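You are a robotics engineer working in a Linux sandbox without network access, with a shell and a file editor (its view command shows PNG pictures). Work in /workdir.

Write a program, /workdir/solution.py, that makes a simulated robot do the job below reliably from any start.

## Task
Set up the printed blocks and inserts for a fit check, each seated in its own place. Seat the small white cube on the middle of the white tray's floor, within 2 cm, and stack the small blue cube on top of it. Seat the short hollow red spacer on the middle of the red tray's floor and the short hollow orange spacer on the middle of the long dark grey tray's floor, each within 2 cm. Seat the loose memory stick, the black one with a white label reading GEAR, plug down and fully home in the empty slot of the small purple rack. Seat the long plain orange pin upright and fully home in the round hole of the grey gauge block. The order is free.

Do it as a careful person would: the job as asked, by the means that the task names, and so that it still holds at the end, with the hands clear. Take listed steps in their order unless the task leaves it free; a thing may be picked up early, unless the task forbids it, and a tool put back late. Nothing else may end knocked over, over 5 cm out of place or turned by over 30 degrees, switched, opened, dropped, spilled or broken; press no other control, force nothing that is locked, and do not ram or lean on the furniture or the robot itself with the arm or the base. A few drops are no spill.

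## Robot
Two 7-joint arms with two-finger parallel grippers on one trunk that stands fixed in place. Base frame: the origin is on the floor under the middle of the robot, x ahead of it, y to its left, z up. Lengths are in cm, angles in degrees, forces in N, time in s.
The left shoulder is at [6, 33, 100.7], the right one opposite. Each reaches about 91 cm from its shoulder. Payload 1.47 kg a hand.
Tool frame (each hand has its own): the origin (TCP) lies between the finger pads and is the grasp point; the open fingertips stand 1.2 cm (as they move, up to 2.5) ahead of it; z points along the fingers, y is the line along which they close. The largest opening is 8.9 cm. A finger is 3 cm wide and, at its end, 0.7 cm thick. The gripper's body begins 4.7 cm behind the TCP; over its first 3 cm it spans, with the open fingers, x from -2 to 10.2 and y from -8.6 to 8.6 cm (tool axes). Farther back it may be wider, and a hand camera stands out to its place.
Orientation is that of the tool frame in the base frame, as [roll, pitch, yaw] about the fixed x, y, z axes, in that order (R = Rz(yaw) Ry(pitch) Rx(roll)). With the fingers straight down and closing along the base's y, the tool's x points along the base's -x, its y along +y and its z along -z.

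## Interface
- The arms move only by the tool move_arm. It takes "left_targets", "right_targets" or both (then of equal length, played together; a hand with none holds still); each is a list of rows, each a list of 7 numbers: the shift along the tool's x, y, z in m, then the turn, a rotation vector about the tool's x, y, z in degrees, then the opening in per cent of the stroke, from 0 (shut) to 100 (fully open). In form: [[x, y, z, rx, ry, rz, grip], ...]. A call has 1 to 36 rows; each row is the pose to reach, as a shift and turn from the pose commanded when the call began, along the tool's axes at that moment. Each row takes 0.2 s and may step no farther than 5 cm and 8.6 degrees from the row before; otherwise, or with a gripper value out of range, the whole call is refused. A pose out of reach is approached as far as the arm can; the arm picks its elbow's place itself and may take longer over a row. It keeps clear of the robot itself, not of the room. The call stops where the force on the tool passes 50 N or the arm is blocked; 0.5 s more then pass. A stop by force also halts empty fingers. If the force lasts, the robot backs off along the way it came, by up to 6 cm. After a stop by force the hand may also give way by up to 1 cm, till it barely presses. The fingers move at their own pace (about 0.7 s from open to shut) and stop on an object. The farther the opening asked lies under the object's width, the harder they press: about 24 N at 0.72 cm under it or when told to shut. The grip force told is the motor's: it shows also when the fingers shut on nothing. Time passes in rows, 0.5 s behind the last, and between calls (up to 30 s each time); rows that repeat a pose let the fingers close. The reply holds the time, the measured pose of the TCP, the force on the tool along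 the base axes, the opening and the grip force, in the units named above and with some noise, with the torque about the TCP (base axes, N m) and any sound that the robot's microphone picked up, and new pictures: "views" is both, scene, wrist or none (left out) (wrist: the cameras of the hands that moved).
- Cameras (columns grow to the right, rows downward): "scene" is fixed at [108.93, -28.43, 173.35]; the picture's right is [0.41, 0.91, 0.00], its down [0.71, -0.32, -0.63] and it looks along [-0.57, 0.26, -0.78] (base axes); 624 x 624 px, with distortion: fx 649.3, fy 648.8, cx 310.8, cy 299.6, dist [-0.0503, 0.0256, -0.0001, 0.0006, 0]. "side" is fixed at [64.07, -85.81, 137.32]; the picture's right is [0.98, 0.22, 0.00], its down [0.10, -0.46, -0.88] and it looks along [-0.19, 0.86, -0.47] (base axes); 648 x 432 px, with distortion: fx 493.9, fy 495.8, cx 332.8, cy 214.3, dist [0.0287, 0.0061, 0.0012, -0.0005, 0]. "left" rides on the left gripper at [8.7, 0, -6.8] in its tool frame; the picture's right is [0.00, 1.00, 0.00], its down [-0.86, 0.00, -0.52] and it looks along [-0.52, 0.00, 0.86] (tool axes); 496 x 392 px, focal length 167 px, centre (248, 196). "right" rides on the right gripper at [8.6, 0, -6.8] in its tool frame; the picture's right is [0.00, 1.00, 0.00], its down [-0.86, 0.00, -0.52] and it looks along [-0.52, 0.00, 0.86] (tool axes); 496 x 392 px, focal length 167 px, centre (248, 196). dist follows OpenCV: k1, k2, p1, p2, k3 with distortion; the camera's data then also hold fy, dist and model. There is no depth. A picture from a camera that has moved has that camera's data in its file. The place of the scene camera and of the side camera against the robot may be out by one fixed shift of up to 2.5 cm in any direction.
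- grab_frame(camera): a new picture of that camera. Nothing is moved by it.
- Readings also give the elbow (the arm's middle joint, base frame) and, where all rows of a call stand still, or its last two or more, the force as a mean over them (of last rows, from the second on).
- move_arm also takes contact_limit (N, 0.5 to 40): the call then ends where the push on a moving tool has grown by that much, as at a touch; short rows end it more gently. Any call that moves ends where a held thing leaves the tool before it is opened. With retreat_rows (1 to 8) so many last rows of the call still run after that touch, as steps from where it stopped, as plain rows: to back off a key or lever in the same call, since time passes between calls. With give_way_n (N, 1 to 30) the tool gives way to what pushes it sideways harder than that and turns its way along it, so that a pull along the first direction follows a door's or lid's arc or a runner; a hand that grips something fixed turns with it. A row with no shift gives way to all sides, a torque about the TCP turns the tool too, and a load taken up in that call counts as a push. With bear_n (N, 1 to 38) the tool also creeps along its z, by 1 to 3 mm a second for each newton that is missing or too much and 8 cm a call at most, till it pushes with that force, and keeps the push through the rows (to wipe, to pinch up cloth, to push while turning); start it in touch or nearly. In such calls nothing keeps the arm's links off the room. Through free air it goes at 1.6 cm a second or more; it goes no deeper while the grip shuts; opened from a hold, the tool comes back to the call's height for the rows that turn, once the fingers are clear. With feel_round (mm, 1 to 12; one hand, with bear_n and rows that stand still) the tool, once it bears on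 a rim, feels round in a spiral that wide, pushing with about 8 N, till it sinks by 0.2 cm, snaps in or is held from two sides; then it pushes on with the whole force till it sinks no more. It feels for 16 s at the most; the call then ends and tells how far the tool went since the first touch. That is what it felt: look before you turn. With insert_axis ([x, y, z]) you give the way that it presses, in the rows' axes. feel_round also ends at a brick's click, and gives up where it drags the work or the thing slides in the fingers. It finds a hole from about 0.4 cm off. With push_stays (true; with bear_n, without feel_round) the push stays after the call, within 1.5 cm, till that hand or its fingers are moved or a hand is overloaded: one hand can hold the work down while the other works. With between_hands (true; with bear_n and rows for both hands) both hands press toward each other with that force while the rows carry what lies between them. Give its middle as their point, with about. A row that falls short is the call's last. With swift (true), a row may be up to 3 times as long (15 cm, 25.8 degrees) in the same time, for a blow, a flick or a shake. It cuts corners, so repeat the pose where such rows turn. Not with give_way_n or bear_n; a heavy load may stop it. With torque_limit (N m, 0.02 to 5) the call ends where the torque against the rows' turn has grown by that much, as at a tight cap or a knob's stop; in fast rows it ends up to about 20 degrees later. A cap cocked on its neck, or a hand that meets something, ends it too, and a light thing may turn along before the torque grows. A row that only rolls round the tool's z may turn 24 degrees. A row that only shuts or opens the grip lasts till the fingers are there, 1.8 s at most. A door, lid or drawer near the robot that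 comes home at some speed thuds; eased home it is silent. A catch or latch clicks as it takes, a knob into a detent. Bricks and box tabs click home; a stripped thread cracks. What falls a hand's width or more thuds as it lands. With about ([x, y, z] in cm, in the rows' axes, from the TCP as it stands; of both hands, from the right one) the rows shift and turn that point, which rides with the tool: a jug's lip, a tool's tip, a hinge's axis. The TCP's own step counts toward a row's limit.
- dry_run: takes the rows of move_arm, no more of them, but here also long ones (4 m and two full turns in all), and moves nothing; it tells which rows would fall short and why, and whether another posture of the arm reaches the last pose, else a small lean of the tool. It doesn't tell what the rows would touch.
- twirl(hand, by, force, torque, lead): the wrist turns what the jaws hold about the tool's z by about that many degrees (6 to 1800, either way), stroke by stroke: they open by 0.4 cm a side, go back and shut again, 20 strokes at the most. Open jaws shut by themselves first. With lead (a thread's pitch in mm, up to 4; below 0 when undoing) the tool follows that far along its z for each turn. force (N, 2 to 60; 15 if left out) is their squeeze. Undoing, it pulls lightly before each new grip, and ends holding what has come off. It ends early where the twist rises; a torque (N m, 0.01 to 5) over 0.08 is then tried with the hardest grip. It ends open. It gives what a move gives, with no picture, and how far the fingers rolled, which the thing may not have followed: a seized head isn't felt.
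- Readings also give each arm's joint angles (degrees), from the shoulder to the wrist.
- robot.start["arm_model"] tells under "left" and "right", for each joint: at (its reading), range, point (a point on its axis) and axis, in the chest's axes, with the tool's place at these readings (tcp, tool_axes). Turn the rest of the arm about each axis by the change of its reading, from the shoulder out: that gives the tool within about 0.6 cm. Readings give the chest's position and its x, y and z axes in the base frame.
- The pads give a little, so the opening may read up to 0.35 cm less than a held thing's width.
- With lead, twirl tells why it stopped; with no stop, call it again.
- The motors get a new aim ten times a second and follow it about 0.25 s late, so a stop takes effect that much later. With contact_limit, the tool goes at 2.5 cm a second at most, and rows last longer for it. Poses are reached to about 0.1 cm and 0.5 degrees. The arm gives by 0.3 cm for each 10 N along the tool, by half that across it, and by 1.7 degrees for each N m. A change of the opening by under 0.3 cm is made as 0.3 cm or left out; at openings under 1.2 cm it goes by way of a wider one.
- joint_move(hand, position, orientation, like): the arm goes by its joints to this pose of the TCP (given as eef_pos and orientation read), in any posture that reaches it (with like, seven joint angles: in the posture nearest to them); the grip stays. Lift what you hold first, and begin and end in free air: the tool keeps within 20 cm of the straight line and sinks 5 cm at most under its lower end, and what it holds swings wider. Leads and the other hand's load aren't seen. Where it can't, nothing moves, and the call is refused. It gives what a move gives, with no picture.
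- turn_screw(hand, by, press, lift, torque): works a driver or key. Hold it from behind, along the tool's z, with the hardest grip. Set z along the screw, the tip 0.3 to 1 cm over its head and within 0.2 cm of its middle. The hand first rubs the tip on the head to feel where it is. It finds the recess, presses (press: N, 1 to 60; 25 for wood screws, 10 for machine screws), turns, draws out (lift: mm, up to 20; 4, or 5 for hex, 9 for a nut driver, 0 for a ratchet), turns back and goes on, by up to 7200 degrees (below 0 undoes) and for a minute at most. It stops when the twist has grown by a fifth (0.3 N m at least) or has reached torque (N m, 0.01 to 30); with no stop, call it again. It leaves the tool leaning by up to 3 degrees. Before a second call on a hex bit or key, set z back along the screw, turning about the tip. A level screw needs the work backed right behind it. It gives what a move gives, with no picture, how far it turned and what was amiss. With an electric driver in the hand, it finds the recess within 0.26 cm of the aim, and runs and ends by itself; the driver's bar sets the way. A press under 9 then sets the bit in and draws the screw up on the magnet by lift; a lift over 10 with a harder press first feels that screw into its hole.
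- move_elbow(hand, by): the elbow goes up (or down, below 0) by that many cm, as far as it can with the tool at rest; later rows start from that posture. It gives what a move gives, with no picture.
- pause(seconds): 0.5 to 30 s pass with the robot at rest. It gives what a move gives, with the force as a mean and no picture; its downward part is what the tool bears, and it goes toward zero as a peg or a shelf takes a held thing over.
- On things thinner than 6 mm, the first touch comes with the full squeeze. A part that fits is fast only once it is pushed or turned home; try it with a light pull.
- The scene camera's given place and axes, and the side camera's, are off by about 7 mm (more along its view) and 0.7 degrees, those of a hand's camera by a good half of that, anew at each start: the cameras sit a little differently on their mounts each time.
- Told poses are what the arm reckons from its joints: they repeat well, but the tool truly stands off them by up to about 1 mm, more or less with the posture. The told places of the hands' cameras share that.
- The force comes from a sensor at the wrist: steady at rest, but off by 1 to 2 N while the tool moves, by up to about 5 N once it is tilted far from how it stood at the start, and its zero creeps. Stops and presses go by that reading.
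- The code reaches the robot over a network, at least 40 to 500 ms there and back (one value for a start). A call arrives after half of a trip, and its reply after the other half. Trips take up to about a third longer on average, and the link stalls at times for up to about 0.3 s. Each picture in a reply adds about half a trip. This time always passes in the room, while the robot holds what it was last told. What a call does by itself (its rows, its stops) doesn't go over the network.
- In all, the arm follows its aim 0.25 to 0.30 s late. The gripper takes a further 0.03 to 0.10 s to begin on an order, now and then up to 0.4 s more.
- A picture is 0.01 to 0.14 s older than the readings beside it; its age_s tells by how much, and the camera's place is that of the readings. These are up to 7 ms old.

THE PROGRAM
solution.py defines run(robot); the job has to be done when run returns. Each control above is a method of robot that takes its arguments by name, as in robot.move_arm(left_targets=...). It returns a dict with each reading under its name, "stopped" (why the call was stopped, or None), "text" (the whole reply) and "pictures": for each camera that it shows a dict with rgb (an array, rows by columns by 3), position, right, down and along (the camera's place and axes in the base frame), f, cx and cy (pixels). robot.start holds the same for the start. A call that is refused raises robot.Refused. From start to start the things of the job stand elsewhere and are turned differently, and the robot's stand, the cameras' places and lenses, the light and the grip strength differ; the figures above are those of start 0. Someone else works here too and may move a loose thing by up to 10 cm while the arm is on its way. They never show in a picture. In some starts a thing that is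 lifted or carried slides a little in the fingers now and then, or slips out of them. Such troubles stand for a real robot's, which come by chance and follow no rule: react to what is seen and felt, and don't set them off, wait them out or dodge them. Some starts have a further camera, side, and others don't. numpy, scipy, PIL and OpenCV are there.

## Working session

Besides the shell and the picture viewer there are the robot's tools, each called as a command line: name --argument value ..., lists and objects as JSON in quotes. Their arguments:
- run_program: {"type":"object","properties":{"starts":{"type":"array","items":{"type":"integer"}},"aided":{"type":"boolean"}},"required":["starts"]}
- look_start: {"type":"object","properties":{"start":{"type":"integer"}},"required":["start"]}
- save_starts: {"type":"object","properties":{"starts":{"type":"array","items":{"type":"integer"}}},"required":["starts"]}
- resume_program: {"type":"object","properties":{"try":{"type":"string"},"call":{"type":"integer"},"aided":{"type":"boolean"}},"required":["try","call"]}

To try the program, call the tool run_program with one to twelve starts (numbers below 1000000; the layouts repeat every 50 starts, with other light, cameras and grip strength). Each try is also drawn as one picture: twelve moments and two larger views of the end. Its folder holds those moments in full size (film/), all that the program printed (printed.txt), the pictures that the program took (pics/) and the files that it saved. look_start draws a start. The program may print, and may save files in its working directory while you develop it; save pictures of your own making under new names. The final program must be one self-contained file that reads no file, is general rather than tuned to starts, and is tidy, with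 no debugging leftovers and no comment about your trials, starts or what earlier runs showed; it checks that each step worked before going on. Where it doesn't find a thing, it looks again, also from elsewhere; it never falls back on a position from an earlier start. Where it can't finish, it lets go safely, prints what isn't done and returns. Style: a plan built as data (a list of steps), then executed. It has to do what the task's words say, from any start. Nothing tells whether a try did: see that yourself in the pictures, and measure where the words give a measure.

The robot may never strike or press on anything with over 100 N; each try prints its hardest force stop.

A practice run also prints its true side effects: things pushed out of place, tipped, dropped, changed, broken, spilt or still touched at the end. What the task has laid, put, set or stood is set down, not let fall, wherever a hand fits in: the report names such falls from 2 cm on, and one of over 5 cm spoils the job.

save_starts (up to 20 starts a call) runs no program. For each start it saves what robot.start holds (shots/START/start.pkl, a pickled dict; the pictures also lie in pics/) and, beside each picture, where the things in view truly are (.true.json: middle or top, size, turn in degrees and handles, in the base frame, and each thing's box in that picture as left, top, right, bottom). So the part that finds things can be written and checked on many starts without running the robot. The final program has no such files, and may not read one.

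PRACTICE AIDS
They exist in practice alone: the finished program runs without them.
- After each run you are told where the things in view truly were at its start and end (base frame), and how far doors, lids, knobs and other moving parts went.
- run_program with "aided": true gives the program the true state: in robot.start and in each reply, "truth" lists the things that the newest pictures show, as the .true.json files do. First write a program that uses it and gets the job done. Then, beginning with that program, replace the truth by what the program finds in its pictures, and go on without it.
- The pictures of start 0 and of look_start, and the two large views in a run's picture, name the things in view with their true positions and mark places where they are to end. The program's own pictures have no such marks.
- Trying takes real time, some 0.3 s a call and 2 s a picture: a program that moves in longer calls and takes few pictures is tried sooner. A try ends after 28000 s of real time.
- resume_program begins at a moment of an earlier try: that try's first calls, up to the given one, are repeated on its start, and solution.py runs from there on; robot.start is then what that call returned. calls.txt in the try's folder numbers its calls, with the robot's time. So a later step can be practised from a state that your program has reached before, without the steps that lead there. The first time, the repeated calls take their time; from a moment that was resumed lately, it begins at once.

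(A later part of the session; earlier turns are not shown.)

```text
 120.] 0 10 err [-0.06 -0.03  0.02] [-0.07  0.1  -0.2 ] stop None w 8.89 0.1 F [0.2, -0.2, 0.1] j [-13.2, -40.8, -18.3, 112.4, -7.1, 97.9, -29.4] t 10.0 3.1
5  right go [ 39.64   7.5  103.52] -40 30 err [ 0.01 -0.04 -0.07] [0.05 0.1  0.09] stop None w 8.89 0.2 F [1.1, 0.1, 0.0] j [-55.8, -38.0, 97.6, 94.9, 7.9, 76.2, 83.2] t 13.3 3.5
6  right go [ 36.83  -1.72 100.37] 30 45 err [-0.02 -0.   -0.08] [ 0.34  0.1  -0.14] stop None w 8.89 0.0 F [0.5, 0.2, 0.4] j [21.2, -32.9, 28.5, 158.9, 1.1, 7.6, 20.4] t 16.4 3.2
7  right go [ 45.    -1.89 103.55] 90 20 err [-0.01  0.02 -0.05] [ 0.03  0.1  -0.09] stop None w 8.89 0.0 F [-0.4, -0.1, 0.2] j [57.6, -5.3, -24.9, 115.3, 17.1, 59.5, -64.8] t 19.2 2.7
8  right go [ 46.27   2.54 105.37] 160 5 err [-0.05  0.05  0.01] [ 0.11  0.1  -0.1 ] stop None w 8.89 0.0 F [-0.2, 0.3, -0.2] j [59.0, 15.1, -23.3, 84.5, 10.1, 84.6, -125.0] t 22.5 3.4
9  right go [ 45.51   3.88 108.24] 60 0 err [-0.03  0.04 -0.04] [ 0.  -0.2  0. ] stop None w 8.89 0.1 F [0.1, 0.0, 0.1] j [66.4, 14.5, -28.0, 81.6, 6.7, 85.8, -21.4] t 26.4 3.2
10  right go [ 27. -52. 120.] 0 10 err [-0.01  0.01  0.03] [ 0.1  0.2 -0. ] stop None w 8.89 0.1 F [0.0, 0.1, 0.1] j [38.5, -60.3, -31.3, 109.4, -32.8, 112.1, 2.7] t 31.6 3.3
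11  left go [ 39.64  -1.5  103.52] 40 30 err [ 0.04 -0.05 -0.08] [0.05 0.   0.26] stop None w 8.89 0.1 F [-0.5, 0.6, -0.2] j [-47.0, -52.8, 78.3, 107.1, 24.0, 75.5, 66.1] t 36.6 4.0
12  left go [ 36.83   7.72 100.37] -30 45 err [-0.01 -0.07  0.03] [0. 0. 0.] stop None w 8.89 0.1 F [0.4, -0.2, 0.4] j [18.2, -44.0, 30.5, 164.6, 33.1, 12.9, -10.1] t 39.7 3.0
13  left go [ 45.     7.89 103.55] -90 20 err [ 0.03  0.05 -0.01] [0.07 0.1  0.09] stop None w 8.89 0.1 F [0.1, 0.2, 0.2] j [29.8, -10.1, -4.8, 120.2, 19.5, 62.4, -72.9] t 42.6 2.2
14  left go [ 46.27   3.46 105.37] -160 5 err [-0.01  0.03  0.06] [-0.22 -0.    0.2 ] stop None w 8.89 0.0 F [0.3, -0.3, -0.1] j [34.0, 6.5, 0.4, 94.3, 3.9, 82.3, -126.4] t 45.7 3.4
15  left go [ 45.51   2.12 108.24] -60 0 err [-0.03  0.01 -0.03] [-0.2 -0.1 -0.2] stop None w 8.89 0.1 F [0.3, -0.1, -0.2] j [37.6, 4.8, 0.4, 92.3, 0.1, 83.1, -21.8] t 49.6 3.0
16  left go [ 27.  52. 120.] 0 10 err [ 0.01 -0.05  0.01] [-0.03 -0.2   0.2 ] stop None w 8.89 0.0 F [0.5, -0.4, 0.2] j [12.0, -47.9, -27.8, 111.3, -19.1, 102.2, -15.2] t 54.5 4.1
17  right go [ 38.52 -20.    99.51] 0 30 err [-0.03  0.03 -0.08] [ 0.05 -0.2   0.09] stop None w 8.89 0.0 F [0.5, 0.4, 0.2] j [43.8, -46.4, -14.2, 158.3, -36.3, 46.2, 52.5] t 58.4 3.7

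start 6: the program ran to its end; ended at 59 s after 16 calls; force stops 0; side effects: none; picture: runs/005_start6/film.png
truly, at the start (base frame, cm): printed test cube middle [46.7, 4.2, 91.0], turned 93.0 degrees; finished parts tray top [73.0, -8.5, 90.3], turned -90.0 degrees; printed test cube middle [59.7, -9.7, 91.0], turned 147.0 degrees; printed spacer middle [54.6, -33.1, 91.0], turned 72.0 degrees; scrap tray top [61.9, -46.6, 90.3], turned -95.0 degrees; printed spacer middle [51.8, -28.2, 91.0], turned -136.0 degrees; small prints tray top [63.3, 30.1, 90.3], turned -142.0 degrees; memory stick middle [54.1, 2.0, 93.9], turned -90.0 degrees; left rack slot top [55.0, -18.3, 90.4], turned -90.0 degrees; printed test pin middle [65.2, 9.3, 93.0], turned 154.0 degrees; gauge bore top [55.0, 3.0, 90.5], turned -90.0 degrees; memory stick middle [55.0, -21.7, 93.0], turned -90.0 degrees; stick rack middle [55.0, -20.0, 90.7], turned -90.0 degrees; bore gauge middle [55.0, 3.0, 91.7], turned -90.0 degrees
truly, at the end (base frame, cm): printed test cube middle [46.7, 4.2, 91.0], turned 93.0 degrees; finished parts tray top [73.0, -8.5, 90.3], turned -90.0 degrees; printed test cube middle [59.7, -9.7, 91.0], turned 147.0 degrees; printed spacer middle [54.6, -33.1, 91.0], turned 72.0 degrees; scrap tray top [61.9, -46.6, 90.3], turned -95.0 degrees; printed spacer middle [51.8, -28.2, 91.0], turned -136.0 degrees; small prints tray top [63.3, 30.1, 90.3], turned -142.0 degrees; memory stick middle [54.1, 2.0, 93.9], turned -90.0 degrees; left rack slot top [55.0, -18.3, 90.4], turned -90.0 degrees; printed test pin middle [65.2, 9.3, 93.0], turned 154.0 degrees; gauge bore top [55.0, 3.0, 90.5], turned -90.0 degrees; memory stick middle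 [55.0, -21.7, 93.0], turned -90.0 degrees; stick rack middle [55.0, -20.0, 90.7], turned -90.0 degrees; bore gauge middle [55.0, 3.0, 91.7], turned -90.0 degrees; finished parts tray middle [73.0, -8.5, 91.5], turned -90.0 degrees; scrap tray middle [61.9, -46.6, 91.7], turned -95.0 degrees
truly, parts that move: printer stop button slides from 0 (shut) to 2 (open) mm: -0 at the start, -0 to -0 on the way, -0 at the end; printer purge button slides from 0 (shut) to 2 (open) mm: -0 at the start, -0 to -0 on the way, -0 at the end
20.] 0 10 err [0.01 0.01 0.01] [-0.1  0.3  0. ] stop None w 8.89 0.0 F [0.4, 0.1, -0.3] j [-12.1, -41.1, -18.9, 112.4, -7.6, 97.8, -29.2] t 9.8 3.6
5  right go [ 49.64   7.5  103.52] -40 30 err [ 0.02 -0.02  0.06] [-0.15  0.2   0.09] stop None w 8.89 0.1 F [-0.2, 0.0, 0.2] j [-80.9, -41.0, 111.7, 79.7, 8.1, 76.1, 77.7] t 13.2 3.9
6  right go [ 46.83  -1.72 100.37] 30 45 err [-0.06 -0.   -0.08] [ 0.08 -0.1  -0.28] stop None w 8.89 0.0 F [0.2, -0.2, -0.2] j [9.9, -14.9, 28.2, 146.5, -2.1, 2.3, 11.9] t 16.2 3.5
7  right go [ 55.    -1.89 103.55] 90 20 err [-0.03 -0.03 -0.06] [-0.17  0.   -0.09] stop None w 8.89 0.1 F [0.3, 0.0, 0.6] j [34.5, 12.5, -9.6, 94.2, 22.0, 66.1, -72.5] t 18.9 3.2
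8  right go [ 56.27   2.54 105.37] 160 5 err [-0.03  0.   -0.03] [ 0.1  0.  -0. ] stop None w 8.89 0.0 F [0.1, 0.0, -0.2] j [35.5, 35.4, -3.5, 52.9, 6.0, 94.8, -127.1] t 21.9 3.5
9  right go [ 55.51   3.88 108.24] 60 0 err [ 0.01 -0.02  0.01] [-0.  -0.   0.3] stop None w 8.89 0.0 F [0.2, -0.3, 0.4] j [45.3, 34.8, -16.4, 50.4, 9.3, 95.8, -27.1] t 25.7 4.1
10  right go [ 27. -52. 120.] 0 10 err [ 0.07 -0.05 -0.05] [0.28 0.1  0.1 ] stop None w 8.89 0.0 F [0.2, 0.2, 0.1] j [24.7, -53.5, -30.7, 110.6, -25.5, 105.9, -6.8] t 31.1 5.4
11  left go [ 49.64  -1.5  103.52] 40 30 err [0.05 0.02 0.01] [ 0.2  0.1 -0. ] stop None w 8.89 0.0 F [0.0, 0.0, -0.3] j [-70.2, -36.7, 100.5, 94.6, 7.4, 69.3, 73.4] t 36.3 5.6
12  left go [ 46.83   7.72 100.37] -30 45 err [-0.03  0.06 -0.07] [ 0.01 -0.2  -0.21] stop None w 8.89 0.1 F [-0.3, 0.4, 0.3] j [21.7, -20.6, 12.6, 152.7, 13.0, 2.9, -7.2] t 39.4 3.1
13  left go [ 55.     7.89 103.55] -90 20 err [-0.04  0.04 -0.02] [-0.2  -0.2   0.28] stop None w 8.89 0.0 F [0.0, 0.2, 0.2] j [42.1, 8.8, -24.0, 99.0, 24.2, 68.4, -79.9] t 42.1 2.4
14  left go [ 56.27   3.46 105.37] -160 5 err [ 0.02  0.05 -0.04] [-0.12  0.3   0.2 ] stop None w 8.89 0.0 F [0.1, 0.3, -0.1] j [39.9, 26.7, -16.5, 67.4, 11.0, 90.7, -135.6] t 45.1 3.3
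15  left go [ 55.51   2.12 108.24] -60 0 err [-0.05 -0.05 -0.02] [ 0.1 -0.  -0.1] stop None w 8.89 0.2 F [-0.3, 0.1, 0.5] j [52.8, 25.6, -30.4, 67.2, 12.6, 90.2, -34.9] t 49.0 4.3
16  left go [ 27.  52. 120.] 0 10 err [-0.02  0.01  0.  ] [-0.18 -0.1  -0.1 ] stop None w 8.89 0.0 F [-0.1, -0.2, 0.3] j [30.0, -55.8, -31.3, 110.0, -28.3, 108.3, -3.2] t 54.0 4.6
17  right go [ 48.52 -20.    99.51] 0 30 err [ 0.08 -0.06  0.04] [-0.15 -0.2   0.09] stop None w 8.89 0.1 F [0.0, 0.1, -0.3] j [32.4, -23.6, -12.4, 145.0, -28.1, 32.7, 40.4] t 58.6 4.5

start 7: the program ran to its end; ended at 53 s after 16 calls; force stops 0; side effects: none; picture: runs/005_start7/film.png
truly, at the start (base frame, cm): printed test cube middle [36.8, 15.3, 91.0], turned 16.0 degrees; finished parts tray top [69.2, -1.0, 90.3], turned 101.0 degrees; printed test cube middle [49.5, -1.0, 91.0], turned -112.0 degrees; printed spacer middle [44.0, -35.9, 91.0], turned -99.0 degrees; scrap tray top [64.3, -26.2, 90.3], turned 68.0 degrees; printed spacer middle [38.1, -14.4, 91.0], turned -117.0 degrees; small prints tray top [48.8, 34.7, 90.3], turned 30.0 degrees; memory stick middle [49.1, 7.0, 93.9], turned -90.0 degrees; left rack slot top [50.0, -13.3, 90.4], turned -90.0 degrees; printed test pin middle [47.2, 15.8, 93.0], turned 159.0 degrees; gauge bore top [50.0, 8.0, 90.5], turned -90.0 degrees; bore gauge middle [50.0, 8.0, 91.7], turned -90.0 degrees; memory stick middle [50.0, -16.7, 93.0], turned -90.0 degrees; stick rack middle [50.0, -15.0, 90.7], turned -90.0 degrees; small prints tray middle [48.8, 34.7, 91.2], turned 30.0 degrees; printer purge button middle [76.9, 21.5, 105.2], slid to -0.0 (shut 0.0, open 0.2)
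truly, at the end (base frame, cm): printed test cube middle [36.8, 15.3, 91.0], turned 16.0 degrees; finished parts tray top [69.2, -1.0, 90.3], turned 101.0 degrees; printed test cube middle [49.5, -1.0, 91.0], turned -112.0 degrees; printed spacer middle [44.0, -35.9, 91.0], turned -99.0 degrees; scrap tray top [64.3, -26.2, 90.3], turned 68.0 degrees; printed spacer middle [38.1, -14.4, 91.0], turned -117.0 degrees; small prints tray top [48.8, 34.7, 90.3], turned 30.0 degrees; memory stick middle [49.1, 7.0, 93.9], turned -90.0 degrees; left rack slot top [50.0, -13.3, 90.4], turned -90.0 degrees; printed test pin middle [47.2, 15.8, 93.0], turned 159.0 degrees; gauge bore top [50.0, 8.0, 90.5], turned -90.0 degrees; memory stick middle [50.0, -16.7, 93.0], turned -90.0 degrees; stick rack middle [50.0, -15.0, 90.7], turned -90.0 degrees; bore gauge middle [50.0, 8.0, 91.7], turned -90.0 degrees; scrap tray middle [64.3, -26.2, 91.7], turned 68.0 degrees; finished parts tray middle [69.2, -1.0, 91.5], turned 101.0 degrees
truly, parts that move: printer purge button slides from 0 (shut) to 2 (open) mm: -0 at the start, -0 to -0 on the way, -0 at the end; printer bed out button slides from 0 (shut) to 2 (open) mm: -0 at the start, -0 to -0 on the way, -0 at the end
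eft go [ 27.  52. 120.] 0 10 err [0.02 0.05 0.03] [-0.12  0.1   0.1 ] stop None w 8.88 0.0 F [0.4, 0.0, 0.6] j [-7.1, -42.1, -21.1, 112.2, -9.8, 98.4, -26.6] t 8.8 2.7
5  right go [ 44.64  12.5  103.52] -40 30 err [-0.02  0.01 -0.06] [-0. -0. -0.] stop None w 8.88 0.0 F [-0.7, 0.0, -0.3] j [-77.4, -45.2, 110.9, 73.6, 11.9, 82.2, 81.6] t 12.2 3.0
6  right go [ 41.83   3.28 100.37] 30 45 err [-0.1  -0.06 -0.04] [ 0.1  0.  -0. ] stop None w 8.88 0.0 F [0.7, -1.6, -1.3] j [3.5, -19.3, 42.7, 146.2, -8.5, 5.0, 27.9] t 14.9 2.6
7  right go [ 50.     3.11 103.55] 90 20 err [-0.06 -0.05 -0.04] [ 0.2 -0.2  0. ] stop None w 8.88 0.0 F [0.4, -0.8, -0.4] j [34.6, 8.7, -1.3, 99.4, 19.0, 62.3, -64.1] t 17.5 2.7
8  right go [ 51.27   7.54 105.37] 160 5 err [-0.02  0.01 -0.01] [ 0.1  0.1 -0. ] stop None w 8.88 0.1 F [-0.1, 0.2, 0.4] j [35.6, 32.0, 7.5, 58.6, 0.5, 92.0, -117.9] t 20.2 3.1
9  right go [ 50.51   8.88 108.24] 60 0 err [-0.1   0.03 -0.05] [0.1 0.  0.1] stop None w 8.88 0.0 F [0.2, 0.0, 0.0] j [48.6, 31.8, -9.3, 54.7, 5.0, 93.9, -18.8] t 23.6 3.3
10  right go [ 27. -52. 120.] 0 10 err [-0.01  0.03  0.04] [ 0.12 -0.1  -0.1 ] stop None w 8.88 0.1 F [0.2, 0.0, -0.1] j [23.6, -52.8, -30.4, 110.5, -25.0, 105.8, -7.6] t 28.9 4.5
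11  left go [ 44.64   3.5  103.52] 40 30 err [-0.03 -0.02 -0.  ] [ 0.2 -0.1  0. ] stop None w 8.88 0.0 F [0.2, 0.4, 0.1] j [-46.2, -31.6, 81.9, 111.7, 2.4, 65.7, 75.6] t 33.3 3.6
12  left go [ 41.83  12.72 100.37] -30 45 err [-0.08  0.01 -0.06] [-0.21 -0.2   0.21] stop None w 8.88 0.1 F [-0.6, -0.1, 0.4] j [27.9, -37.2, 3.2, 164.6, 9.0, 7.9, -7.4] t 35.9 1.9
13  left go [ 50.    12.89 103.55] -90 20 err [-0.03 -0.01  0.  ] [-0.   0.1 -0. ] stop None w 8.88 0.2 F [0.3, 0.4, -0.3] j [59.7, -5.8, -41.6, 113.8, 16.8, 65.2, -78.3] t 38.3 2.3
14  left go [ 51.27   8.46 105.37] -160 5 err [-0.05 -0.   -0.04] [0.18 0.   0.2 ] stop None w 8.88 0.0 F [0.5, 0.4, -0.1] j [57.1, 11.7, -34.5, 90.0, 10.1, 84.0, -138.6] t 41.0 2.1
15  left go [ 50.51   7.12 108.24] -60 0 err [-0.05  0.04 -0.03] [ 0.1 -0.1 -0.1] stop None w 8.88 0.1 F [0.1, 0.0, 0.0] j [67.6, 9.6, -41.7, 89.1, 6.3, 83.8, -34.3] t 44.4 3.0
16  left go [ 27.  52. 120.] 0 10 err [-0.01 -0.03 -0.07] [-0.25 -0.1   0.3 ] stop None w 8.88 0.1 F [0.1, 0.0, 0.0] j [36.5, -59.1, -31.5, 109.6, -31.6, 111.2, 1.0] t 48.6 3.2
17  right go [ 43.52 -15.    99.51] 0 30 err [ 0.02  0.   -0.05] [-0.25 -0.3   0.09] stop None w 8.88 0.1 F [-0.1, 0.1, -0.6] j [26.4, -28.2, 4.1, 148.6, -22.5, 35.6, 46.3] t 52.5 3.6

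start 8: the program ran to its end; ended at 52 s after 16 calls; force stops 0; side effects: none; picture: runs/005_start8/film.png
truly, at the start (base frame, cm): printed test cube middle [42.1, 11.0, 91.0], turned 3.0 degrees; finished parts tray top [63.5, -10.7, 90.3], turned -93.0 degrees; printed test cube middle [51.2, -15.9, 91.0], turned -33.0 degrees; printed spacer middle [42.9, -32.9, 91.0], turned 65.0 degrees; scrap tray top [46.4, -47.3, 90.3], turned -32.0 degrees; printed spacer middle [35.7, -8.6, 91.0], turned -98.0 degrees; small prints tray top [47.8, 38.5, 90.3], turned -134.0 degrees; memory stick middle [44.1, 2.0, 93.9], turned -90.0 degrees; left rack slot top [45.0, -18.3, 90.4], turned -90.0 degrees; printed test pin middle [33.1, 16.8, 93.0], turned -121.0 degrees; gauge bore top [45.0, 3.0, 90.5], turned -90.0 degrees; bore gauge middle [45.0, 3.0, 91.7], turned -90.0 degrees; memory stick middle [45.0, -21.7, 93.0], turned -90.0 degrees; stick rack middle [45.0, -20.0, 90.7], turned -90.0 degrees; printer purge button middle [71.9, 16.5, 105.2], slid to -0.0 (shut 0.0, open 0.2); printer heat button middle [71.9, 19.7, 105.2], slid to -0.0 (shut 0.0, open 0.2)
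truly, at the end (base frame, cm): printed test cube middle [42.1, 11.0, 91.0], turned 3.0 degrees; finished parts tray top [63.5, -10.7, 90.3], turned -93.0 degrees; printed test cube middle [51.2, -15.9, 91.0], turned -33.0 degrees; printed spacer middle [42.9, -32.9, 91.0], turned 65.0 degrees; scrap tray top [46.4, -47.3, 90.3], turned -32.0 degrees; printed spacer middle [35.7, -8.6, 91.0], turned -98.0 degrees; small prints tray top [47.8, 38.5, 90.3], turned -134.0 degrees; memory stick middle [44.1, 2.0, 93.9], turned -90.0 degrees; left rack slot top [45.0, -18.3, 90.4], turned -90.0 degrees; printed test pin middle [33.1, 16.8, 93.0], turned -121.0 degrees; gauge bore top [45.0, 3.0, 90.5], turned -90.0 degrees; memory stick middle [45.0, -21.7, 93.0], turned -90.0 degrees; stick rack middle [45.0, -20.0, 90.7], turned -90.0 degrees; bore gauge middle [45.0, 3.0, 91.7], turned -90.0 degrees; finished parts tray middle [63.5, -10.7, 91.5], turned -93.0 degrees; scrap tray middle [46.4, -47.3, 91.7], turned -32.0 degrees
truly, parts that move: printer purge button slides from 0 (shut) to 2 (open) mm: -0 at the start, -0 to -0 on the way, -0 at the end; printer heat button slides from 0 (shut) to 2 (open) mm: -0 at the start, -0 to -0 on the way, -0 at the end; printer print button slides from 0 (shut) to 2 (open) mm: -0 at the start, -0 to -0 on the way, -0 at the end; printer stop button slides from 0 (shut) to 2 (open) mm: -0 at the start, -0 to -0 on the way, -0 at the end; printer bed out button slides from 0 (shut) to 2 (open) mm: -0 at the start, -0 to -0 on the way, -0 at the end
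 27.  52. 120.] 0 10 err [0.01 0.06 0.  ] [-0.23 -0.2   0.2 ] stop None w 8.88 0.0 F [0.2, 0.4, -0.2] j [-17.9, -39.5, -16.2, 112.1, -5.0, 97.8, -32.5] t 8.9 3.3
5  right go [ 39.64   7.5  103.52] -40 30 err [-0.07  0.02 -0.  ] [ 0.05  0.1  -0.09] stop None w 8.88 0.1 F [-0.2, 0.6, 0.4] j [-55.8, -38.2, 97.5, 94.7, 8.1, 76.4, 83.0] t 12.1 3.4
6  right go [ 36.83  -1.72 100.37] 30 45 err [-0.03 -0.08 -0.02] [ 0.04  0.   -0.14] stop None w 8.88 0.0 F [0.2, -0.1, 0.9] j [20.9, -33.2, 28.8, 158.8, 1.3, 8.1, 20.3] t 14.8 3.8
7  right go [ 45.    -1.89 103.55] 90 20 err [0.01 0.02 0.02] [ 0.03 -0.1  -0.09] stop None w 8.88 0.1 F [0.5, 0.1, 0.3] j [57.4, -5.1, -24.6, 115.0, 16.9, 59.8, -64.8] t 17.2 2.6
8  right go [ 46.27   2.54 105.37] 160 5 err [-0.04  0.02  0.04] [ 0.01 -0.1  -0.1 ] stop None w 8.88 0.1 F [-0.1, -0.2, 0.5] j [58.6, 14.9, -22.6, 84.7, 9.8, 84.4, -124.8] t 19.9 3.5
9  right go [ 45.51   3.88 108.24] 60 0 err [ 0.05  0.01 -0.01] [ 0.  -0.1  0.2] stop None w 8.88 0.0 F [0.4, 0.4, -0.2] j [69.3, 15.0, -31.7, 81.6, 7.8, 85.7, -21.9] t 23.4 3.5
10  right go [ 27. -52. 120.] 0 10 err [ 0.   -0.01 -0.02] [-0.07  0.   -0.2 ] stop None w 8.88 0.0 F [0.3, 0.4, 0.2] j [38.6, -60.2, -31.4, 109.5, -32.9, 112.2, 2.6] t 28.2 4.7
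11  left go [ 39.64  -1.5  103.52] 40 30 err [-0.02 -0.03 -0.08] [0.3  0.   0.17] stop None w 8.88 0.0 F [-0.1, 0.8, 0.0] j [-48.6, -58.0, 76.4, 106.4, 29.1, 78.1, 62.4] t 32.9 4.0
12  left go [ 36.83   7.72 100.37] -30 45 err [-0.07 -0.02 -0.01] [-0.2  0.1  0. ] stop None w 8.88 0.0 F [0.2, 0.1, 0.2] j [16.9, -44.6, 32.4, 164.4, 37.5, 13.4, -13.3] t 35.6 3.3
13  left go [ 45.     7.89 103.55] -90 20 err [0.01 0.03 0.01] [-0.  -0.1 -0. ] stop None w 8.88 0.0 F [0.3, -0.1, 0.2] j [25.0, -9.9, -0.2, 119.9, 20.2, 62.8, -73.3] t 38.0 2.3
14  left go [ 46.27   3.46 105.37] -160 5 err [-0.08 -0.04 -0.03] [-0.02 -0.1   0.2 ] stop None w 8.88 0.1 F [0.1, 0.1, -0.1] j [29.8, 6.3, 5.0, 94.8, 3.5, 81.8, -126.0] t 40.7 3.2
15  left go [ 45.51   2.12 108.24] -60 0 err [-0.07 -0.06  0.01] [ 0.1 -0.1  0.1] stop None w 8.88 0.0 F [0.1, 0.1, -0.1] j [33.6, 4.7, 4.9, 92.5, -0.5, 82.9, -21.7] t 44.2 4.0
16  left go [ 27.  52. 120.] 0 10 err [ 0.01 -0.02  0.01] [-0.1 -0.2 -0. ] stop None w 8.88 0.0 F [0.2, 0.1, 0.1] j [7.6, -46.3, -26.5, 111.5, -16.9, 101.1, -17.8] t 48.7 5.1
17  right go [ 38.52 -20.    99.51] 0 30 err [-0.02  0.07  0.03] [-0.2 -0.1 -0. ] stop None w 8.88 0.0 F [0.1, 0.1, 0.6] j [43.5, -46.3, -13.7, 158.2, -36.1, 46.3, 52.4] t 52.1 3.8

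start 9: the program ran to its end; ended at 53 s after 16 calls; force stops 0; side effects: none; picture: runs/005_start9/film.png
truly, at the start (base frame, cm): printed test cube middle [43.7, 3.5, 91.0], turned -97.0 degrees; finished parts tray top [66.9, -10.5, 90.3], turned -177.0 degrees; printed test cube middle [46.3, -10.8, 91.0], turned 176.0 degrees; printed spacer middle [47.9, -41.7, 91.0], turned -37.0 degrees; scrap tray top [64.5, -32.6, 90.3], turned -157.0 degrees; printed spacer middle [40.9, -25.7, 91.0], turned 156.0 degrees; small prints tray top [47.4, 34.2, 90.3], turned 73.0 degrees; memory stick middle [49.1, 2.0, 93.9], turned -90.0 degrees; left rack slot top [50.0, -18.3, 90.4], turned -90.0 degrees; printed test pin middle [63.3, 2.6, 93.0], turned -27.0 degrees; gauge bore top [50.0, 3.0, 90.5], turned -90.0 degrees; bore gauge middle [50.0, 3.0, 91.7], turned -90.0 degrees; memory stick middle [50.0, -21.7, 93.0], turned -90.0 degrees; small prints tray middle [47.4, 34.2, 91.2], turned 73.0 degrees; stick rack middle [50.0, -20.0, 90.7], turned -90.0 degrees; printer purge button middle [76.9, 16.5, 105.2], slid to -0.0 (shut 0.0, open 0.2)
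truly, at the end (base frame, cm): printed test cube middle [43.7, 3.5, 91.0], turned -97.0 degrees; finished parts tray top [66.9, -10.5, 90.3], turned -177.0 degrees; printed test cube middle [46.3, -10.8, 91.0], turned 176.0 degrees; printed spacer middle [47.9, -41.7, 91.0], turned -37.0 degrees; scrap tray top [64.5, -32.6, 90.3], turned -157.0 degrees; printed spacer middle [40.9, -25.7, 91.0], turned 156.0 degrees; small prints tray top [47.4, 34.2, 90.3], turned 73.0 degrees; memory stick middle [49.1, 2.0, 93.9], turned -90.0 degrees; left rack slot top [50.0, -18.3, 90.4], turned -90.0 degrees; printed test pin middle [63.3, 2.6, 93.0], turned -27.0 degrees; gauge bore top [50.0, 3.0, 90.5], turned -90.0 degrees; memory stick middle [50.0, -21.7, 93.0], turned -90.0 degrees; stick rack middle [50.0, -20.0, 90.7], turned -90.0 degrees; bore gauge middle [50.0, 3.0, 91.7], turned -90.0 degrees; scrap tray middle [64.5, -32.6, 91.7], turned -157.0 degrees; finished parts tray middle [66.9, -10.5, 91.5], turned -177.0 degrees
truly, parts that move: printer purge button slides from 0 (shut) to 2 (open) mm: -0 at the start, -0 to -0 on the way, -0 at the end; printer print button slides from 0 (shut) to 2 (open) mm: -0 at the start, -0 to -0 on the way, -0 at the end; printer stop button slides from 0 (shut) to 2 (open) mm: -0 at the start, -0 to -0 on the way, -0 at the end; printer bed out button slides from 0 (shut) to 2 (open) mm: -0 at the start, -0 to -0 on the way, -0 at the end
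 52. 120.] 0 10 err [ 0.02 -0.01  0.  ] [0.17 0.   0.2 ] stop None w 8.88 0.1 F [0.2, 0.0, 0.0] j [-8.8, -41.8, -20.2, 112.3, -9.2, 98.2, -27.4] t 9.2 2.8
5  right go [ 44.64   7.5  103.52] -40 30 err [ 0.08 -0.02 -0.02] [-0.15 -0.1   0.26] stop None w 8.88 0.0 F [0.0, 0.3, -0.2] j [-68.9, -37.8, 105.9, 88.0, 6.7, 75.7, 81.2] t 12.2 3.6
6  right go [ 41.83  -1.72 100.37] 30 45 err [0.03 0.03 0.02] [-0.09 -0.1  -0.21] stop None w 8.88 0.0 F [-0.2, -2.5, 0.7] j [16.5, -23.5, 26.1, 152.9, -4.1, 4.5, 18.5] t 15.0 3.1
7  right go [ 50.    -1.89 103.55] 90 20 err [-0.05  0.03  0.  ] [ 0.3   0.1  -0.28] stop None w 8.88 0.2 F [-0.4, -1.7, 0.3] j [52.6, 4.2, -24.9, 105.0, 22.0, 63.5, -70.9] t 17.5 3.5
8  right go [ 51.27   2.54 105.37] 160 5 err [-0.03  0.08 -0.  ] [ 0.11  0.1  -0.1 ] stop None w 8.88 0.1 F [0.1, -0.4, -0.4] j [49.4, 24.2, -18.2, 71.4, 11.4, 88.8, -128.1] t 20.2 3.8
9  right go [ 50.51   3.88 108.24] 60 0 err [-0.01  0.1   0.  ] [0.1 0.2 0.2] stop None w 8.88 0.0 F [0.1, -0.1, -0.3] j [61.5, 24.3, -31.2, 69.3, 12.5, 89.5, -27.3] t 23.7 3.8
10  right go [ 27. -52. 120.] 0 10 err [ 0.01 -0.02 -0.04] [0.06 0.3  0.2 ] stop None w 8.88 0.0 F [0.7, 0.0, 0.2] j [36.8, -59.6, -31.4, 109.7, -32.0, 111.2, 1.8] t 28.7 4.6
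11  left go [ 44.64  -1.5  103.52] 40 30 err [-0.02 -0.04 -0.01] [ 0.2 -0.  -0. ] stop None w 8.88 0.2 F [0.1, -0.2, 0.4] j [-56.4, -37.8, 90.9, 101.8, 9.1, 70.2, 74.7] t 33.5 4.8
12  left go [ 41.83   7.72 100.37] -30 45 err [ 0.03  0.01 -0.07] [0.16 0.   0.14] stop None w 8.88 0.1 F [0.5, 0.5, 0.4] j [22.5, -30.7, 16.4, 160.0, 11.9, 5.2, -1.4] t 36.2 3.0
13  left go [ 50.     7.89 103.55] -90 20 err [-0.01  0.02  0.05] [-0.1  0.2  0. ] stop None w 8.88 0.1 F [0.2, 0.0, 0.1] j [50.5, -1.3, -28.2, 110.4, 20.1, 64.3, -75.4] t 38.7 2.9
14  left go [ 51.27   3.46 105.37] -160 5 err [ 0.01 -0.01 -0.07] [-0.18 -0.1  -0.2 ] stop None w 8.88 0.1 F [0.1, 0.2, 0.0] j [47.9, 16.2, -20.0, 82.7, 9.1, 85.5, -132.4] t 41.5 3.3
15  left go [ 50.51   2.12 108.24] -60 0 err [-0.01  0.01 -0.02] [0.1 0.1 0.1] stop None w 8.88 0.1 F [0.2, -0.1, 0.0] j [59.3, 14.7, -29.6, 81.7, 7.2, 85.5, -30.1] t 45.1 3.5
16  left go [ 27.  52. 120.] 0 10 err [-0.06  0.04 -0.03] [-0.16  0.2  -0.2 ] stop None w 8.88 0.2 F [0.0, 0.1, 0.2] j [32.0, -57.2, -31.3, 110.1, -29.5, 109.0, -1.6] t 49.6 4.9
17  right go [ 43.52 -20.    99.51] 0 30 err [-0.02  0.11 -0.  ] [-0.1 -0.1 -0. ] stop None w 8.88 0.0 F [-0.1, -0.6, 0.0] j [44.6, -35.5, -19.7, 151.6, -38.4, 40.4, 50.7] t 53.2 3.7

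start 10: the program ran to its end; ended at 58 s after 16 calls; force stops 0; side effects: none; picture: runs/005_start10/film.png
truly, at the start (base frame, cm): printed test cube middle [41.2, -3.9, 91.0], turned -17.0 degrees; finished parts tray top [62.7, 0.2, 90.3], turned 92.0 degrees; printed test cube middle [46.2, -7.4, 91.0], turned 43.0 degrees; printed spacer middle [59.1, -45.4, 91.0], turned 175.0 degrees; scrap tray top [67.4, -28.4, 90.3], turned -161.0 degrees; printed spacer middle [40.5, -24.3, 91.0], turned 67.0 degrees; small prints tray top [50.2, 29.7, 90.3], turned -171.0 degrees; memory stick middle [49.1, 7.0, 93.9], turned -90.0 degrees; left rack slot top [50.0, -13.3, 90.4], turned -90.0 degrees; printed test pin middle [48.7, -2.8, 93.0], turned -55.0 degrees; gauge bore top [50.0, 8.0, 90.5], turned -90.0 degrees; bore gauge middle [50.0, 8.0, 91.7], turned -90.0 degrees; memory stick middle [50.0, -16.7, 93.0], turned -90.0 degrees; stick rack middle [50.0, -15.0, 90.7], turned -90.0 degrees; small prints tray middle [50.2, 29.7, 91.2], turned -171.0 degrees; finished parts tray middle [62.7, 0.2, 91.5], turned 92.0 degrees
truly, at the end (base frame, cm): printed test cube middle [41.2, -3.9, 91.0], turned -17.0 degrees; finished parts tray top [62.7, 0.2, 90.3], turned 92.0 degrees; printed test cube middle [46.2, -7.4, 91.0], turned 43.0 degrees; printed spacer middle [59.1, -45.4, 91.0], turned 175.0 degrees; scrap tray top [67.4, -28.4, 90.3], turned -161.0 degrees; printed spacer middle [40.5, -24.3, 91.0], turned 67.0 degrees; small prints tray top [50.2, 29.7, 90.3], turned -171.0 degrees; memory stick middle [49.1, 7.0, 93.9], turned -90.0 degrees; left rack slot top [50.0, -13.3, 90.4], turned -90.0 degrees; printed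 test pin middle [48.7, -2.8, 93.0], turned -55.0 degrees; gauge bore top [50.0, 8.0, 90.5], turned -90.0 degrees; memory stick middle [50.0, -16.7, 93.0], turned -90.0 degrees; stick rack middle [50.0, -15.0, 90.7], turned -90.0 degrees; bore gauge middle [50.0, 8.0, 91.7], turned -90.0 degrees; finished parts tray middle [62.7, 0.2, 91.5], turned 92.0 degrees; scrap tray middle [67.4, -28.4, 91.7], turned -161.0 degrees
truly, parts that move: printer purge button slides from 0 (shut) to 2 (open) mm: -0 at the start, -0 to -0 on the way, -0 at the end; printer stop button slides from 0 (shut) to 2 (open) mm: -0 at the start, -0 to -0 on the way, -0 at the end
err [-0.01 -0.02  0.  ] [-0.15  0.1  -0.3 ] stop None w 8.88 0.0 F [-0.7, -0.3, 0.4] j [-9.3, -41.6, -20.1, 112.3, -8.8, 98.2, -27.4] t 9.8 3.5
5  right go [ 44.64  12.5  103.52] -40 30 err [ 0.01  0.08 -0.08] [-0.15 -0.1  -0.09] stop None w 8.88 0.0 F [0.1, -0.1, -0.4] j [-77.4, -46.2, 109.9, 73.1, 13.3, 82.8, 80.8] t 13.6 3.7
6  right go [ 41.83   3.28 100.37] 30 45 err [-0.02 -0.01 -0.05] [-0.04 -0.2   0.14] stop None w 8.88 0.1 F [0.3, -0.1, -0.2] j [1.8, -19.6, 44.8, 146.0, -5.2, 5.3, 25.4] t 16.6 3.3
7  right go [ 50.     3.11 103.55] 90 20 err [ 0.02 -0.08 -0.04] [0.17 0.   0.09] stop None w 8.88 0.0 F [-0.2, 0.0, 0.0] j [31.9, 8.7, 1.5, 99.4, 18.7, 62.1, -64.0] t 19.5 3.1
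8  right go [ 51.27   7.54 105.37] 160 5 err [-0.05  0.1  -0.04] [ 0.01 -0.1  -0.1 ] stop None w 8.88 0.1 F [-0.2, -0.1, 0.3] j [34.2, 32.1, 10.1, 58.9, -0.9, 91.7, -117.2] t 22.4 3.5
9  right go [ 50.51   8.88 108.24] 60 0 err [-0.05  0.   -0.01] [ 0.  -0.1  0. ] stop None w 8.88 0.1 F [0.1, 0.1, 0.2] j [47.1, 31.9, -6.8, 54.2, 3.6, 94.2, -18.3] t 26.2 3.7
10  right go [ 27. -52. 120.] 0 10 err [-0.03 -0.01  0.01] [0.06 0.2  0.2 ] stop None w 8.88 0.1 F [-0.3, 0.2, 0.1] j [20.6, -51.9, -29.9, 111.0, -23.6, 104.5, -9.3] t 31.7 4.8
11  left go [ 44.64   3.5  103.52] 40 30 err [-0.01 -0.05 -0.  ] [ 0.2   0.   -0.35] stop None w 8.88 0.1 F [0.0, 0.2, 1.1] j [-47.5, -35.6, 81.2, 111.5, 6.8, 66.0, 72.6] t 36.3 5.0
12  left go [ 41.83  12.72 100.37] -30 45 err [-0.01  0.07 -0.01] [ 0.11 -0.1  -0.21] stop None w 8.88 0.1 F [0.0, 0.0, 0.5] j [26.1, -37.3, 5.9, 164.5, 13.7, 7.8, -10.3] t 39.2 3.1
13  left go [ 50.    12.89 103.55] -90 20 err [-0.06 -0.02 -0.01] [-0.13  0.   -0.19] stop None w 8.88 0.0 F [-0.4, -0.3, 0.2] j [53.7, -5.3, -36.0, 113.7, 17.6, 65.5, -78.7] t 42.0 3.9
14  left go [ 51.27   8.46 105.37] -160 5 err [-0.01 -0.02 -0.03] [-0.07  0.1  -0.3 ] stop None w 8.88 0.0 F [-0.7, 0.0, 0.9] j [52.3, 11.5, -29.0, 89.5, 9.0, 84.3, -137.3] t 44.9 3.2
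15  left go [ 50.51   7.12 108.24] -60 0 err [-0.02 -0.07  0.02] [-0.  -0.1 -0.1] stop None w 8.88 0.1 F [-0.1, -0.4, 0.4] j [64.2, 9.2, -37.7, 88.9, 5.6, 83.8, -33.6] t 48.5 3.4
16  left go [ 27.  52. 120.] 0 10 err [-0.08 -0.04  0.05] [-0.12 -0.    0.1 ] stop None w 8.88 0.0 F [-0.1, -0.7, 0.7] j [32.5, -57.2, -31.2, 109.9, -29.7, 109.4, -1.5] t 53.0 3.6
17  right go [ 43.52 -15.    99.51] 0 30 err [-0.05 -0.07  0.01] [-0.1 -0.2 -0. ] stop None w 8.88 0.2 F [-0.2, 0.3, -0.4] j [24.1, -28.7, 6.1, 149.0, -20.4, 35.2, 44.4] t 57.8 4.7

start 11: the program ran to its end; ended at 58 s after 16 calls; force stops 0; side effects: none; picture: runs/005_start11/film.png
truly, at the start (base frame, cm): printed test cube middle [41.9, 7.2, 91.0], turned -170.0 degrees; finished parts tray top [68.0, -3.5, 90.3], turned -90.0 degrees; printed test cube middle [58.1, -24.9, 91.0], turned -83.0 degrees; printed spacer middle [46.1, -35.0, 91.0], turned 163.0 degrees; scrap tray top [67.0, -26.0, 90.3], turned -90.0 degrees; printed spacer middle [38.0, -1.6, 91.0], turned -92.0 degrees; small prints tray top [48.5, 27.8, 90.3], turned 154.0 degrees; memory stick middle [49.1, 7.0, 93.9], turned -90.0 degrees; left rack slot top [50.0, -13.3, 90.4], turned -90.0 degrees; printed test pin middle [37.1, 8.0, 93.0], turned 116.0 degrees; gauge bore top [50.0, 8.0, 90.5], turned -90.0 degrees; memory stick middle [50.0, -16.7, 93.0], turned -90.0 degrees; stick rack middle [50.0, -15.0, 90.7], turned -90.0 degrees; bore gauge middle [50.0, 8.0, 91.7], turned -90.0 degrees; small prints tray middle [48.5, 27.8, 91.2], turned 154.0 degrees
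truly, at the end (base frame, cm): printed test cube middle [41.9, 7.2, 91.0], turned -170.0 degrees; finished parts tray top [68.0, -3.5, 90.3], turned -90.0 degrees; printed test cube middle [58.1, -24.9, 91.0], turned -83.0 degrees; printed spacer middle [46.1, -35.0, 91.0], turned 163.0 degrees; scrap tray top [67.0, -26.0, 90.3], turned -90.0 degrees; printed spacer middle [38.0, -1.6, 91.0], turned -92.0 degrees; small prints tray top [48.5, 27.8, 90.3], turned 154.0 degrees; memory stick middle [49.1, 7.0, 93.9], turned -90.0 degrees; left rack slot top [50.0, -13.3, 90.4], turned -90.0 degrees; printed test pin middle [37.1, 8.0, 93.0], turned 116.0 degrees; gauge bore top [50.0, 8.0, 90.5], turned -90.0 degrees; memory stick middle [50.0, -16.7, 93.0], turned -90.0 degrees; stick rack middle [50.0, -15.0, 90.7], turned -90.0 degrees; bore gauge middle [50.0, 8.0, 91.7], turned -90.0 degrees; scrap tray middle [67.0, -26.0, 91.7], turned -90.0 degrees; finished parts tray middle [68.0, -3.5, 91.5], turned -90.0 degrees
truly, parts that move: printer power switch turns from -12 (shut) to 12 (open) degrees: 12 at the start, 12 to 12 on the way, 12 at the end
0.] 0 10 err [-0.01  0.01  0.1 ] [-0.   0.3  0. ] stop None w 8.87 0.1 F [0.1, -0.2, 0.2] j [-17.5, -39.9, -16.3, 112.3, -5.2, 97.5, -32.0] t 10.0 2.8
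5  right go [ 44.64  12.5  103.52] -40 30 err [ 0.09 -0.01  0.06] [ 0.   -0.2   0.17] stop None w 8.87 0.0 F [0.8, -0.8, 0.0] j [-77.9, -45.2, 111.1, 73.1, 12.0, 82.5, 81.6] t 13.6 3.9
6  right go [ 41.83   3.28 100.37] 30 45 err [-0.02  0.07 -0.03] [ 0.02  0.   -0.42] stop None w 8.87 0.1 F [0.4, -0.1, -0.3] j [2.9, -19.2, 43.3, 145.9, -9.1, 5.1, 28.1] t 16.6 3.2
7  right go [ 50.     3.11 103.55] 90 20 err [ 0.   -0.04  0.04] [-0.07  0.    0.19] stop None w 8.87 0.0 F [0.3, 0.1, -0.1] j [35.3, 8.5, -2.0, 99.6, 19.2, 61.8, -64.1] t 19.4 2.8
8  right go [ 51.27   7.54 105.37] 160 5 err [ 0.    0.02 -0.04] [ 0.22 -0.1  -0.2 ] stop None w 8.87 0.1 F [0.3, 0.0, -0.5] j [36.1, 32.1, 6.8, 58.5, 0.6, 92.0, -118.2] t 22.4 3.4
9  right go [ 50.51   8.88 108.24] 60 0 err [0.   0.07 0.  ] [-0.2 -0.1 -0. ] stop None w 8.87 0.1 F [0.4, 0.2, -0.1] j [48.9, 32.2, -9.8, 53.9, 5.0, 94.2, -19.1] t 26.2 2.9
10  right go [ 27. -52. 120.] 0 10 err [ 0.01 -0.01 -0.06] [-0. -0. -0.] stop None w 8.87 0.2 F [0.5, 0.4, -0.7] j [24.2, -53.3, -30.5, 110.8, -25.5, 105.8, -7.1] t 31.8 4.1
11  left go [ 44.64   3.5  103.52] 40 30 err [ 0.05 -0.01 -0.03] [0.1  0.1  0.17] stop None w 8.87 0.0 F [0.7, -0.7, -0.3] j [-50.9, -47.5, 78.3, 111.0, 19.9, 68.5, 62.2] t 36.5 4.3
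12  left go [ 41.83  12.72 100.37] -30 45 err [ 0.04 -0.02 -0.03] [-0.2 -0.1 -0. ] stop None w 8.87 0.0 F [0.8, -0.6, 0.1] j [20.4, -37.2, 14.6, 163.2, 31.4, 9.4, -23.3] t 39.5 2.8
13  left go [ 50.    12.89 103.55] -90 20 err [ 0.01 -0.01  0.02] [-0.07  0.   -0.09] stop None w 8.87 0.0 F [0.0, 0.3, -0.2] j [33.0, -4.3, -16.2, 113.4, 19.7, 66.1, -80.4] t 42.2 2.6
14  left go [ 51.27   8.46 105.37] -160 5 err [0.   0.02 0.06] [ 0.07 -0.1   0.3 ] stop None w 8.87 0.0 F [-0.1, 0.3, -0.1] j [35.0, 10.0, -9.2, 89.9, 5.2, 83.6, -135.2] t 45.3 3.0
15  left go [ 50.51   7.12 108.24] -60 0 err [-0.04  0.02  0.06] [-0.1  0.1  0. ] stop None w 8.87 0.2 F [0.1, -0.2, -0.1] j [40.2, 7.4, -11.0, 89.1, 1.6, 83.5, -30.9] t 49.1 3.6
16  left go [ 27.  52. 120.] 0 10 err [ 0.   -0.04  0.03] [-0.02 -0.    0.1 ] stop None w 8.87 0.0 F [0.3, -0.3, 0.1] j [14.5, -49.1, -28.4, 111.3, -20.4, 102.7, -13.5] t 53.7 3.7
17  right go [ 43.52 -15.    99.51] 0 30 err [-0.03  0.03  0.01] [ 0.05 -0.1   0.09] stop None w 8.87 0.1 F [0.0, -0.3, -0.1] j [26.6, -28.4, 3.8, 148.8, -22.6, 35.3, 46.3] t 57.7 3.7

start 12: the program crashed; ended at 37 s after 14 calls; force stops 1, the hardest at 63 N; side effects: none; picture: runs/005_start12/film.png
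truly, at the start (base frame, cm): printed test cube middle [42.5, 14.8, 91.0], turned 98.0 degrees; finished parts tray top [73.0, -3.5, 90.3], turned -90.0 degrees; printed test cube middle [61.9, -18.6, 91.0], turned 110.0 degrees; printed spacer middle [55.7, -31.8, 91.0], turned -15.0 degrees; scrap tray top [59.9, -43.4, 90.3], turned -83.0 degrees; printed spacer middle [49.3, -12.8, 91.0], turned 123.0 degrees; small prints tray top [54.8, 47.7, 90.3], turned -153.0 degrees; memory stick middle [54.1, 7.0, 93.9], turned -90.0 degrees; left rack slot top [55.0, -13.3, 90.4], turned -90.0 degrees; printed test pin middle [67.4, 12.2, 93.0], turned -46.0 degrees; gauge bore top [55.0, 8.0, 90.5], turned -90.0 degrees; bore gauge middle [55.0, 8.0, 91.7], turned -90.0 degrees; memory stick middle [55.0, -16.7, 93.0], turned -90.0 degrees; stick rack middle [55.0, -15.0, 90.7], turned -90.0 degrees; scrap tray middle [59.9, -43.4, 91.7], turned -83.0 degrees; finished parts tray middle [73.0, -3.5, 91.5], turned -90.0 degrees
truly, at the end (base frame, cm): printed test cube middle [42.5, 14.8, 91.0], turned 98.0 degrees; finished parts tray top [73.0, -3.5, 90.3], turned -90.0 degrees; printed test cube middle [61.9, -18.6, 91.0], turned 110.0 degrees; printed spacer middle [55.7, -31.8, 91.0], turned -15.0 degrees; scrap tray top [59.9, -43.4, 90.3], turned -83.0 degrees; printed spacer middle [49.3, -12.8, 91.0], turned 123.0 degrees; small prints tray top [54.8, 47.7, 90.3], turned -153.0 degrees; memory stick middle [54.1, 7.0, 93.9], turned -90.0 degrees; left rack slot top [55.0, -13.3, 90.4], turned -90.0 degrees; printed test pin middle [67.4, 12.2, 93.0], turned -46.0 degrees; gauge bore top [55.0, 8.0, 90.5], turned -90.0 degrees; bore gauge middle [55.0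, 8.0, 91.7], turned -90.0 degrees; printer purge button middle [81.9, 21.5, 105.2], slid to -0.0 (shut 0.0, open 0.2); printer stop button middle [81.9, 21.5, 102.4], slid to -0.0 (shut 0.0, open 0.2); printer heat button middle [81.9, 24.7, 105.2], slid to -0.0 (shut 0.0, open 0.2); printer bed out button middle [81.9, 24.7, 102.4], slid to -0.0 (shut 0.0, open 0.2)
truly, parts that move: printer stop button slides from 0 (shut) to 2 (open) mm: -0 at the start, -0 to -0 on the way, -0 at the end; printer purge button slides from 0 (shut) to 2 (open) mm: -0 at the start, -0 to -0 on the way, -0 at the end; printer bed out button slides from 0 (shut) to 2 (open) mm: -0 at the start, -0 to -0 on the way, -0 at the end; printer heat button slides from 0 (shut) to 2 (open) mm: -0 at the start, -0 to -0 on the way, -0 at the end
.19  -8.17 -57.32] stop None w 8.89 0.0 F [0.2, -0.1, 0.3] j [41.6, 62.4, 32.5, -3.5, -33.5, 119.6, -18.1] t 25.9 1.5
      {'right hand out of reach, approached as far as the arm can': 'row 2 (row 2: joint 4 at its end (1 is at the shoulder); short by 3.1 cm and 3.0 degrees)'}
11  left go [ 49.64   3.5  103.52] 40 30 err [-1.78  5.57  1.69] [-3.65 -1.99 -0.33] stop None w 8.63 0.0 F [-23.9, 33.4, 9.3] j [-35.3, -23.0, 66.6, 117.6, -4.9, 59.1, 73.4] t 30.2 4.8
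      {'left hand out of reach, approached as far as the arm can': 'row 18 (row 18: the arm would meet the other arm; short by 1.8 cm and 1.0 degrees)'}
12  left go [ 46.83  12.72 100.37] -30 45 err [-1.52  4.22  1.27] [-3.65 -0.73  1.55] stop None w 8.89 0.2 F [0.5, -0.9, 0.2] j [32.6, -35.4, -11.6, 159.3, 16.2, 12.8, -26.9] t 32.9 3.2
13  left go [ 55.    12.89 103.55] -90 20 err [-1.33  4.05  1.18] [-2.36  2.27  3.29] stop None w 8.89 0.1 F [-0.6, 6.3, -0.3] j [54.4, 3.7, -47.1, 103.3, 26.0, 75.3, -93.3] t 35.4 2.7
14  left go [ 56.27   8.46 105.37] -160 5 err [-1.23 10.86 -1.58] [  9.18  16.5  -42.95] stop stopped in row 5 (left hand): the force on the tool passed its limit at 63 N (the readings are from after the stop) (hand on the other arm); the commanded pose is now the measured one w 8.89 0.1 F [9.9, 17.1, -4.7] j [43.6, 16.0, -44.1, 90.5, 30.0, 89.8, -119.9] t 37.2 2.7
      {'stops so far': '1, the hardest at 63 N', 'stopped in row 5 (left hand)': 'the force on the tool passed its limit at 63 N (the readings are from after the stop) (hand on the other arm); the commanded pose is now the measured one'}
Traceback (most recent call last):
  File "solution.py", line 25, in run
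    A.go(aim(g,head*s,lean,dist),head=head*s,lean=lean,views='wrist')
    ~~~~^^^^^^^^^^^^^^^^^^^^^^^^^^^^^^^^^^^^^^^^^^^^^^^^^^^^^^^^^^^^^
  File "/workdir/dev/lib.py", line 29, in go
    W.last=r=s.r.move_arm(**{s.h+'_targets':[[float(v) for v in r] for r in rows]},**kw)
             ~~~~~~~~~~~~^^^^^^^^^^^^^^^^^^^^^^^^^^^^^^^^^^^^^^^^^^^^^^^^^^^^^^^^^^^^^^^
Refused: row 1 steps farther than a row can; nothing moved
```

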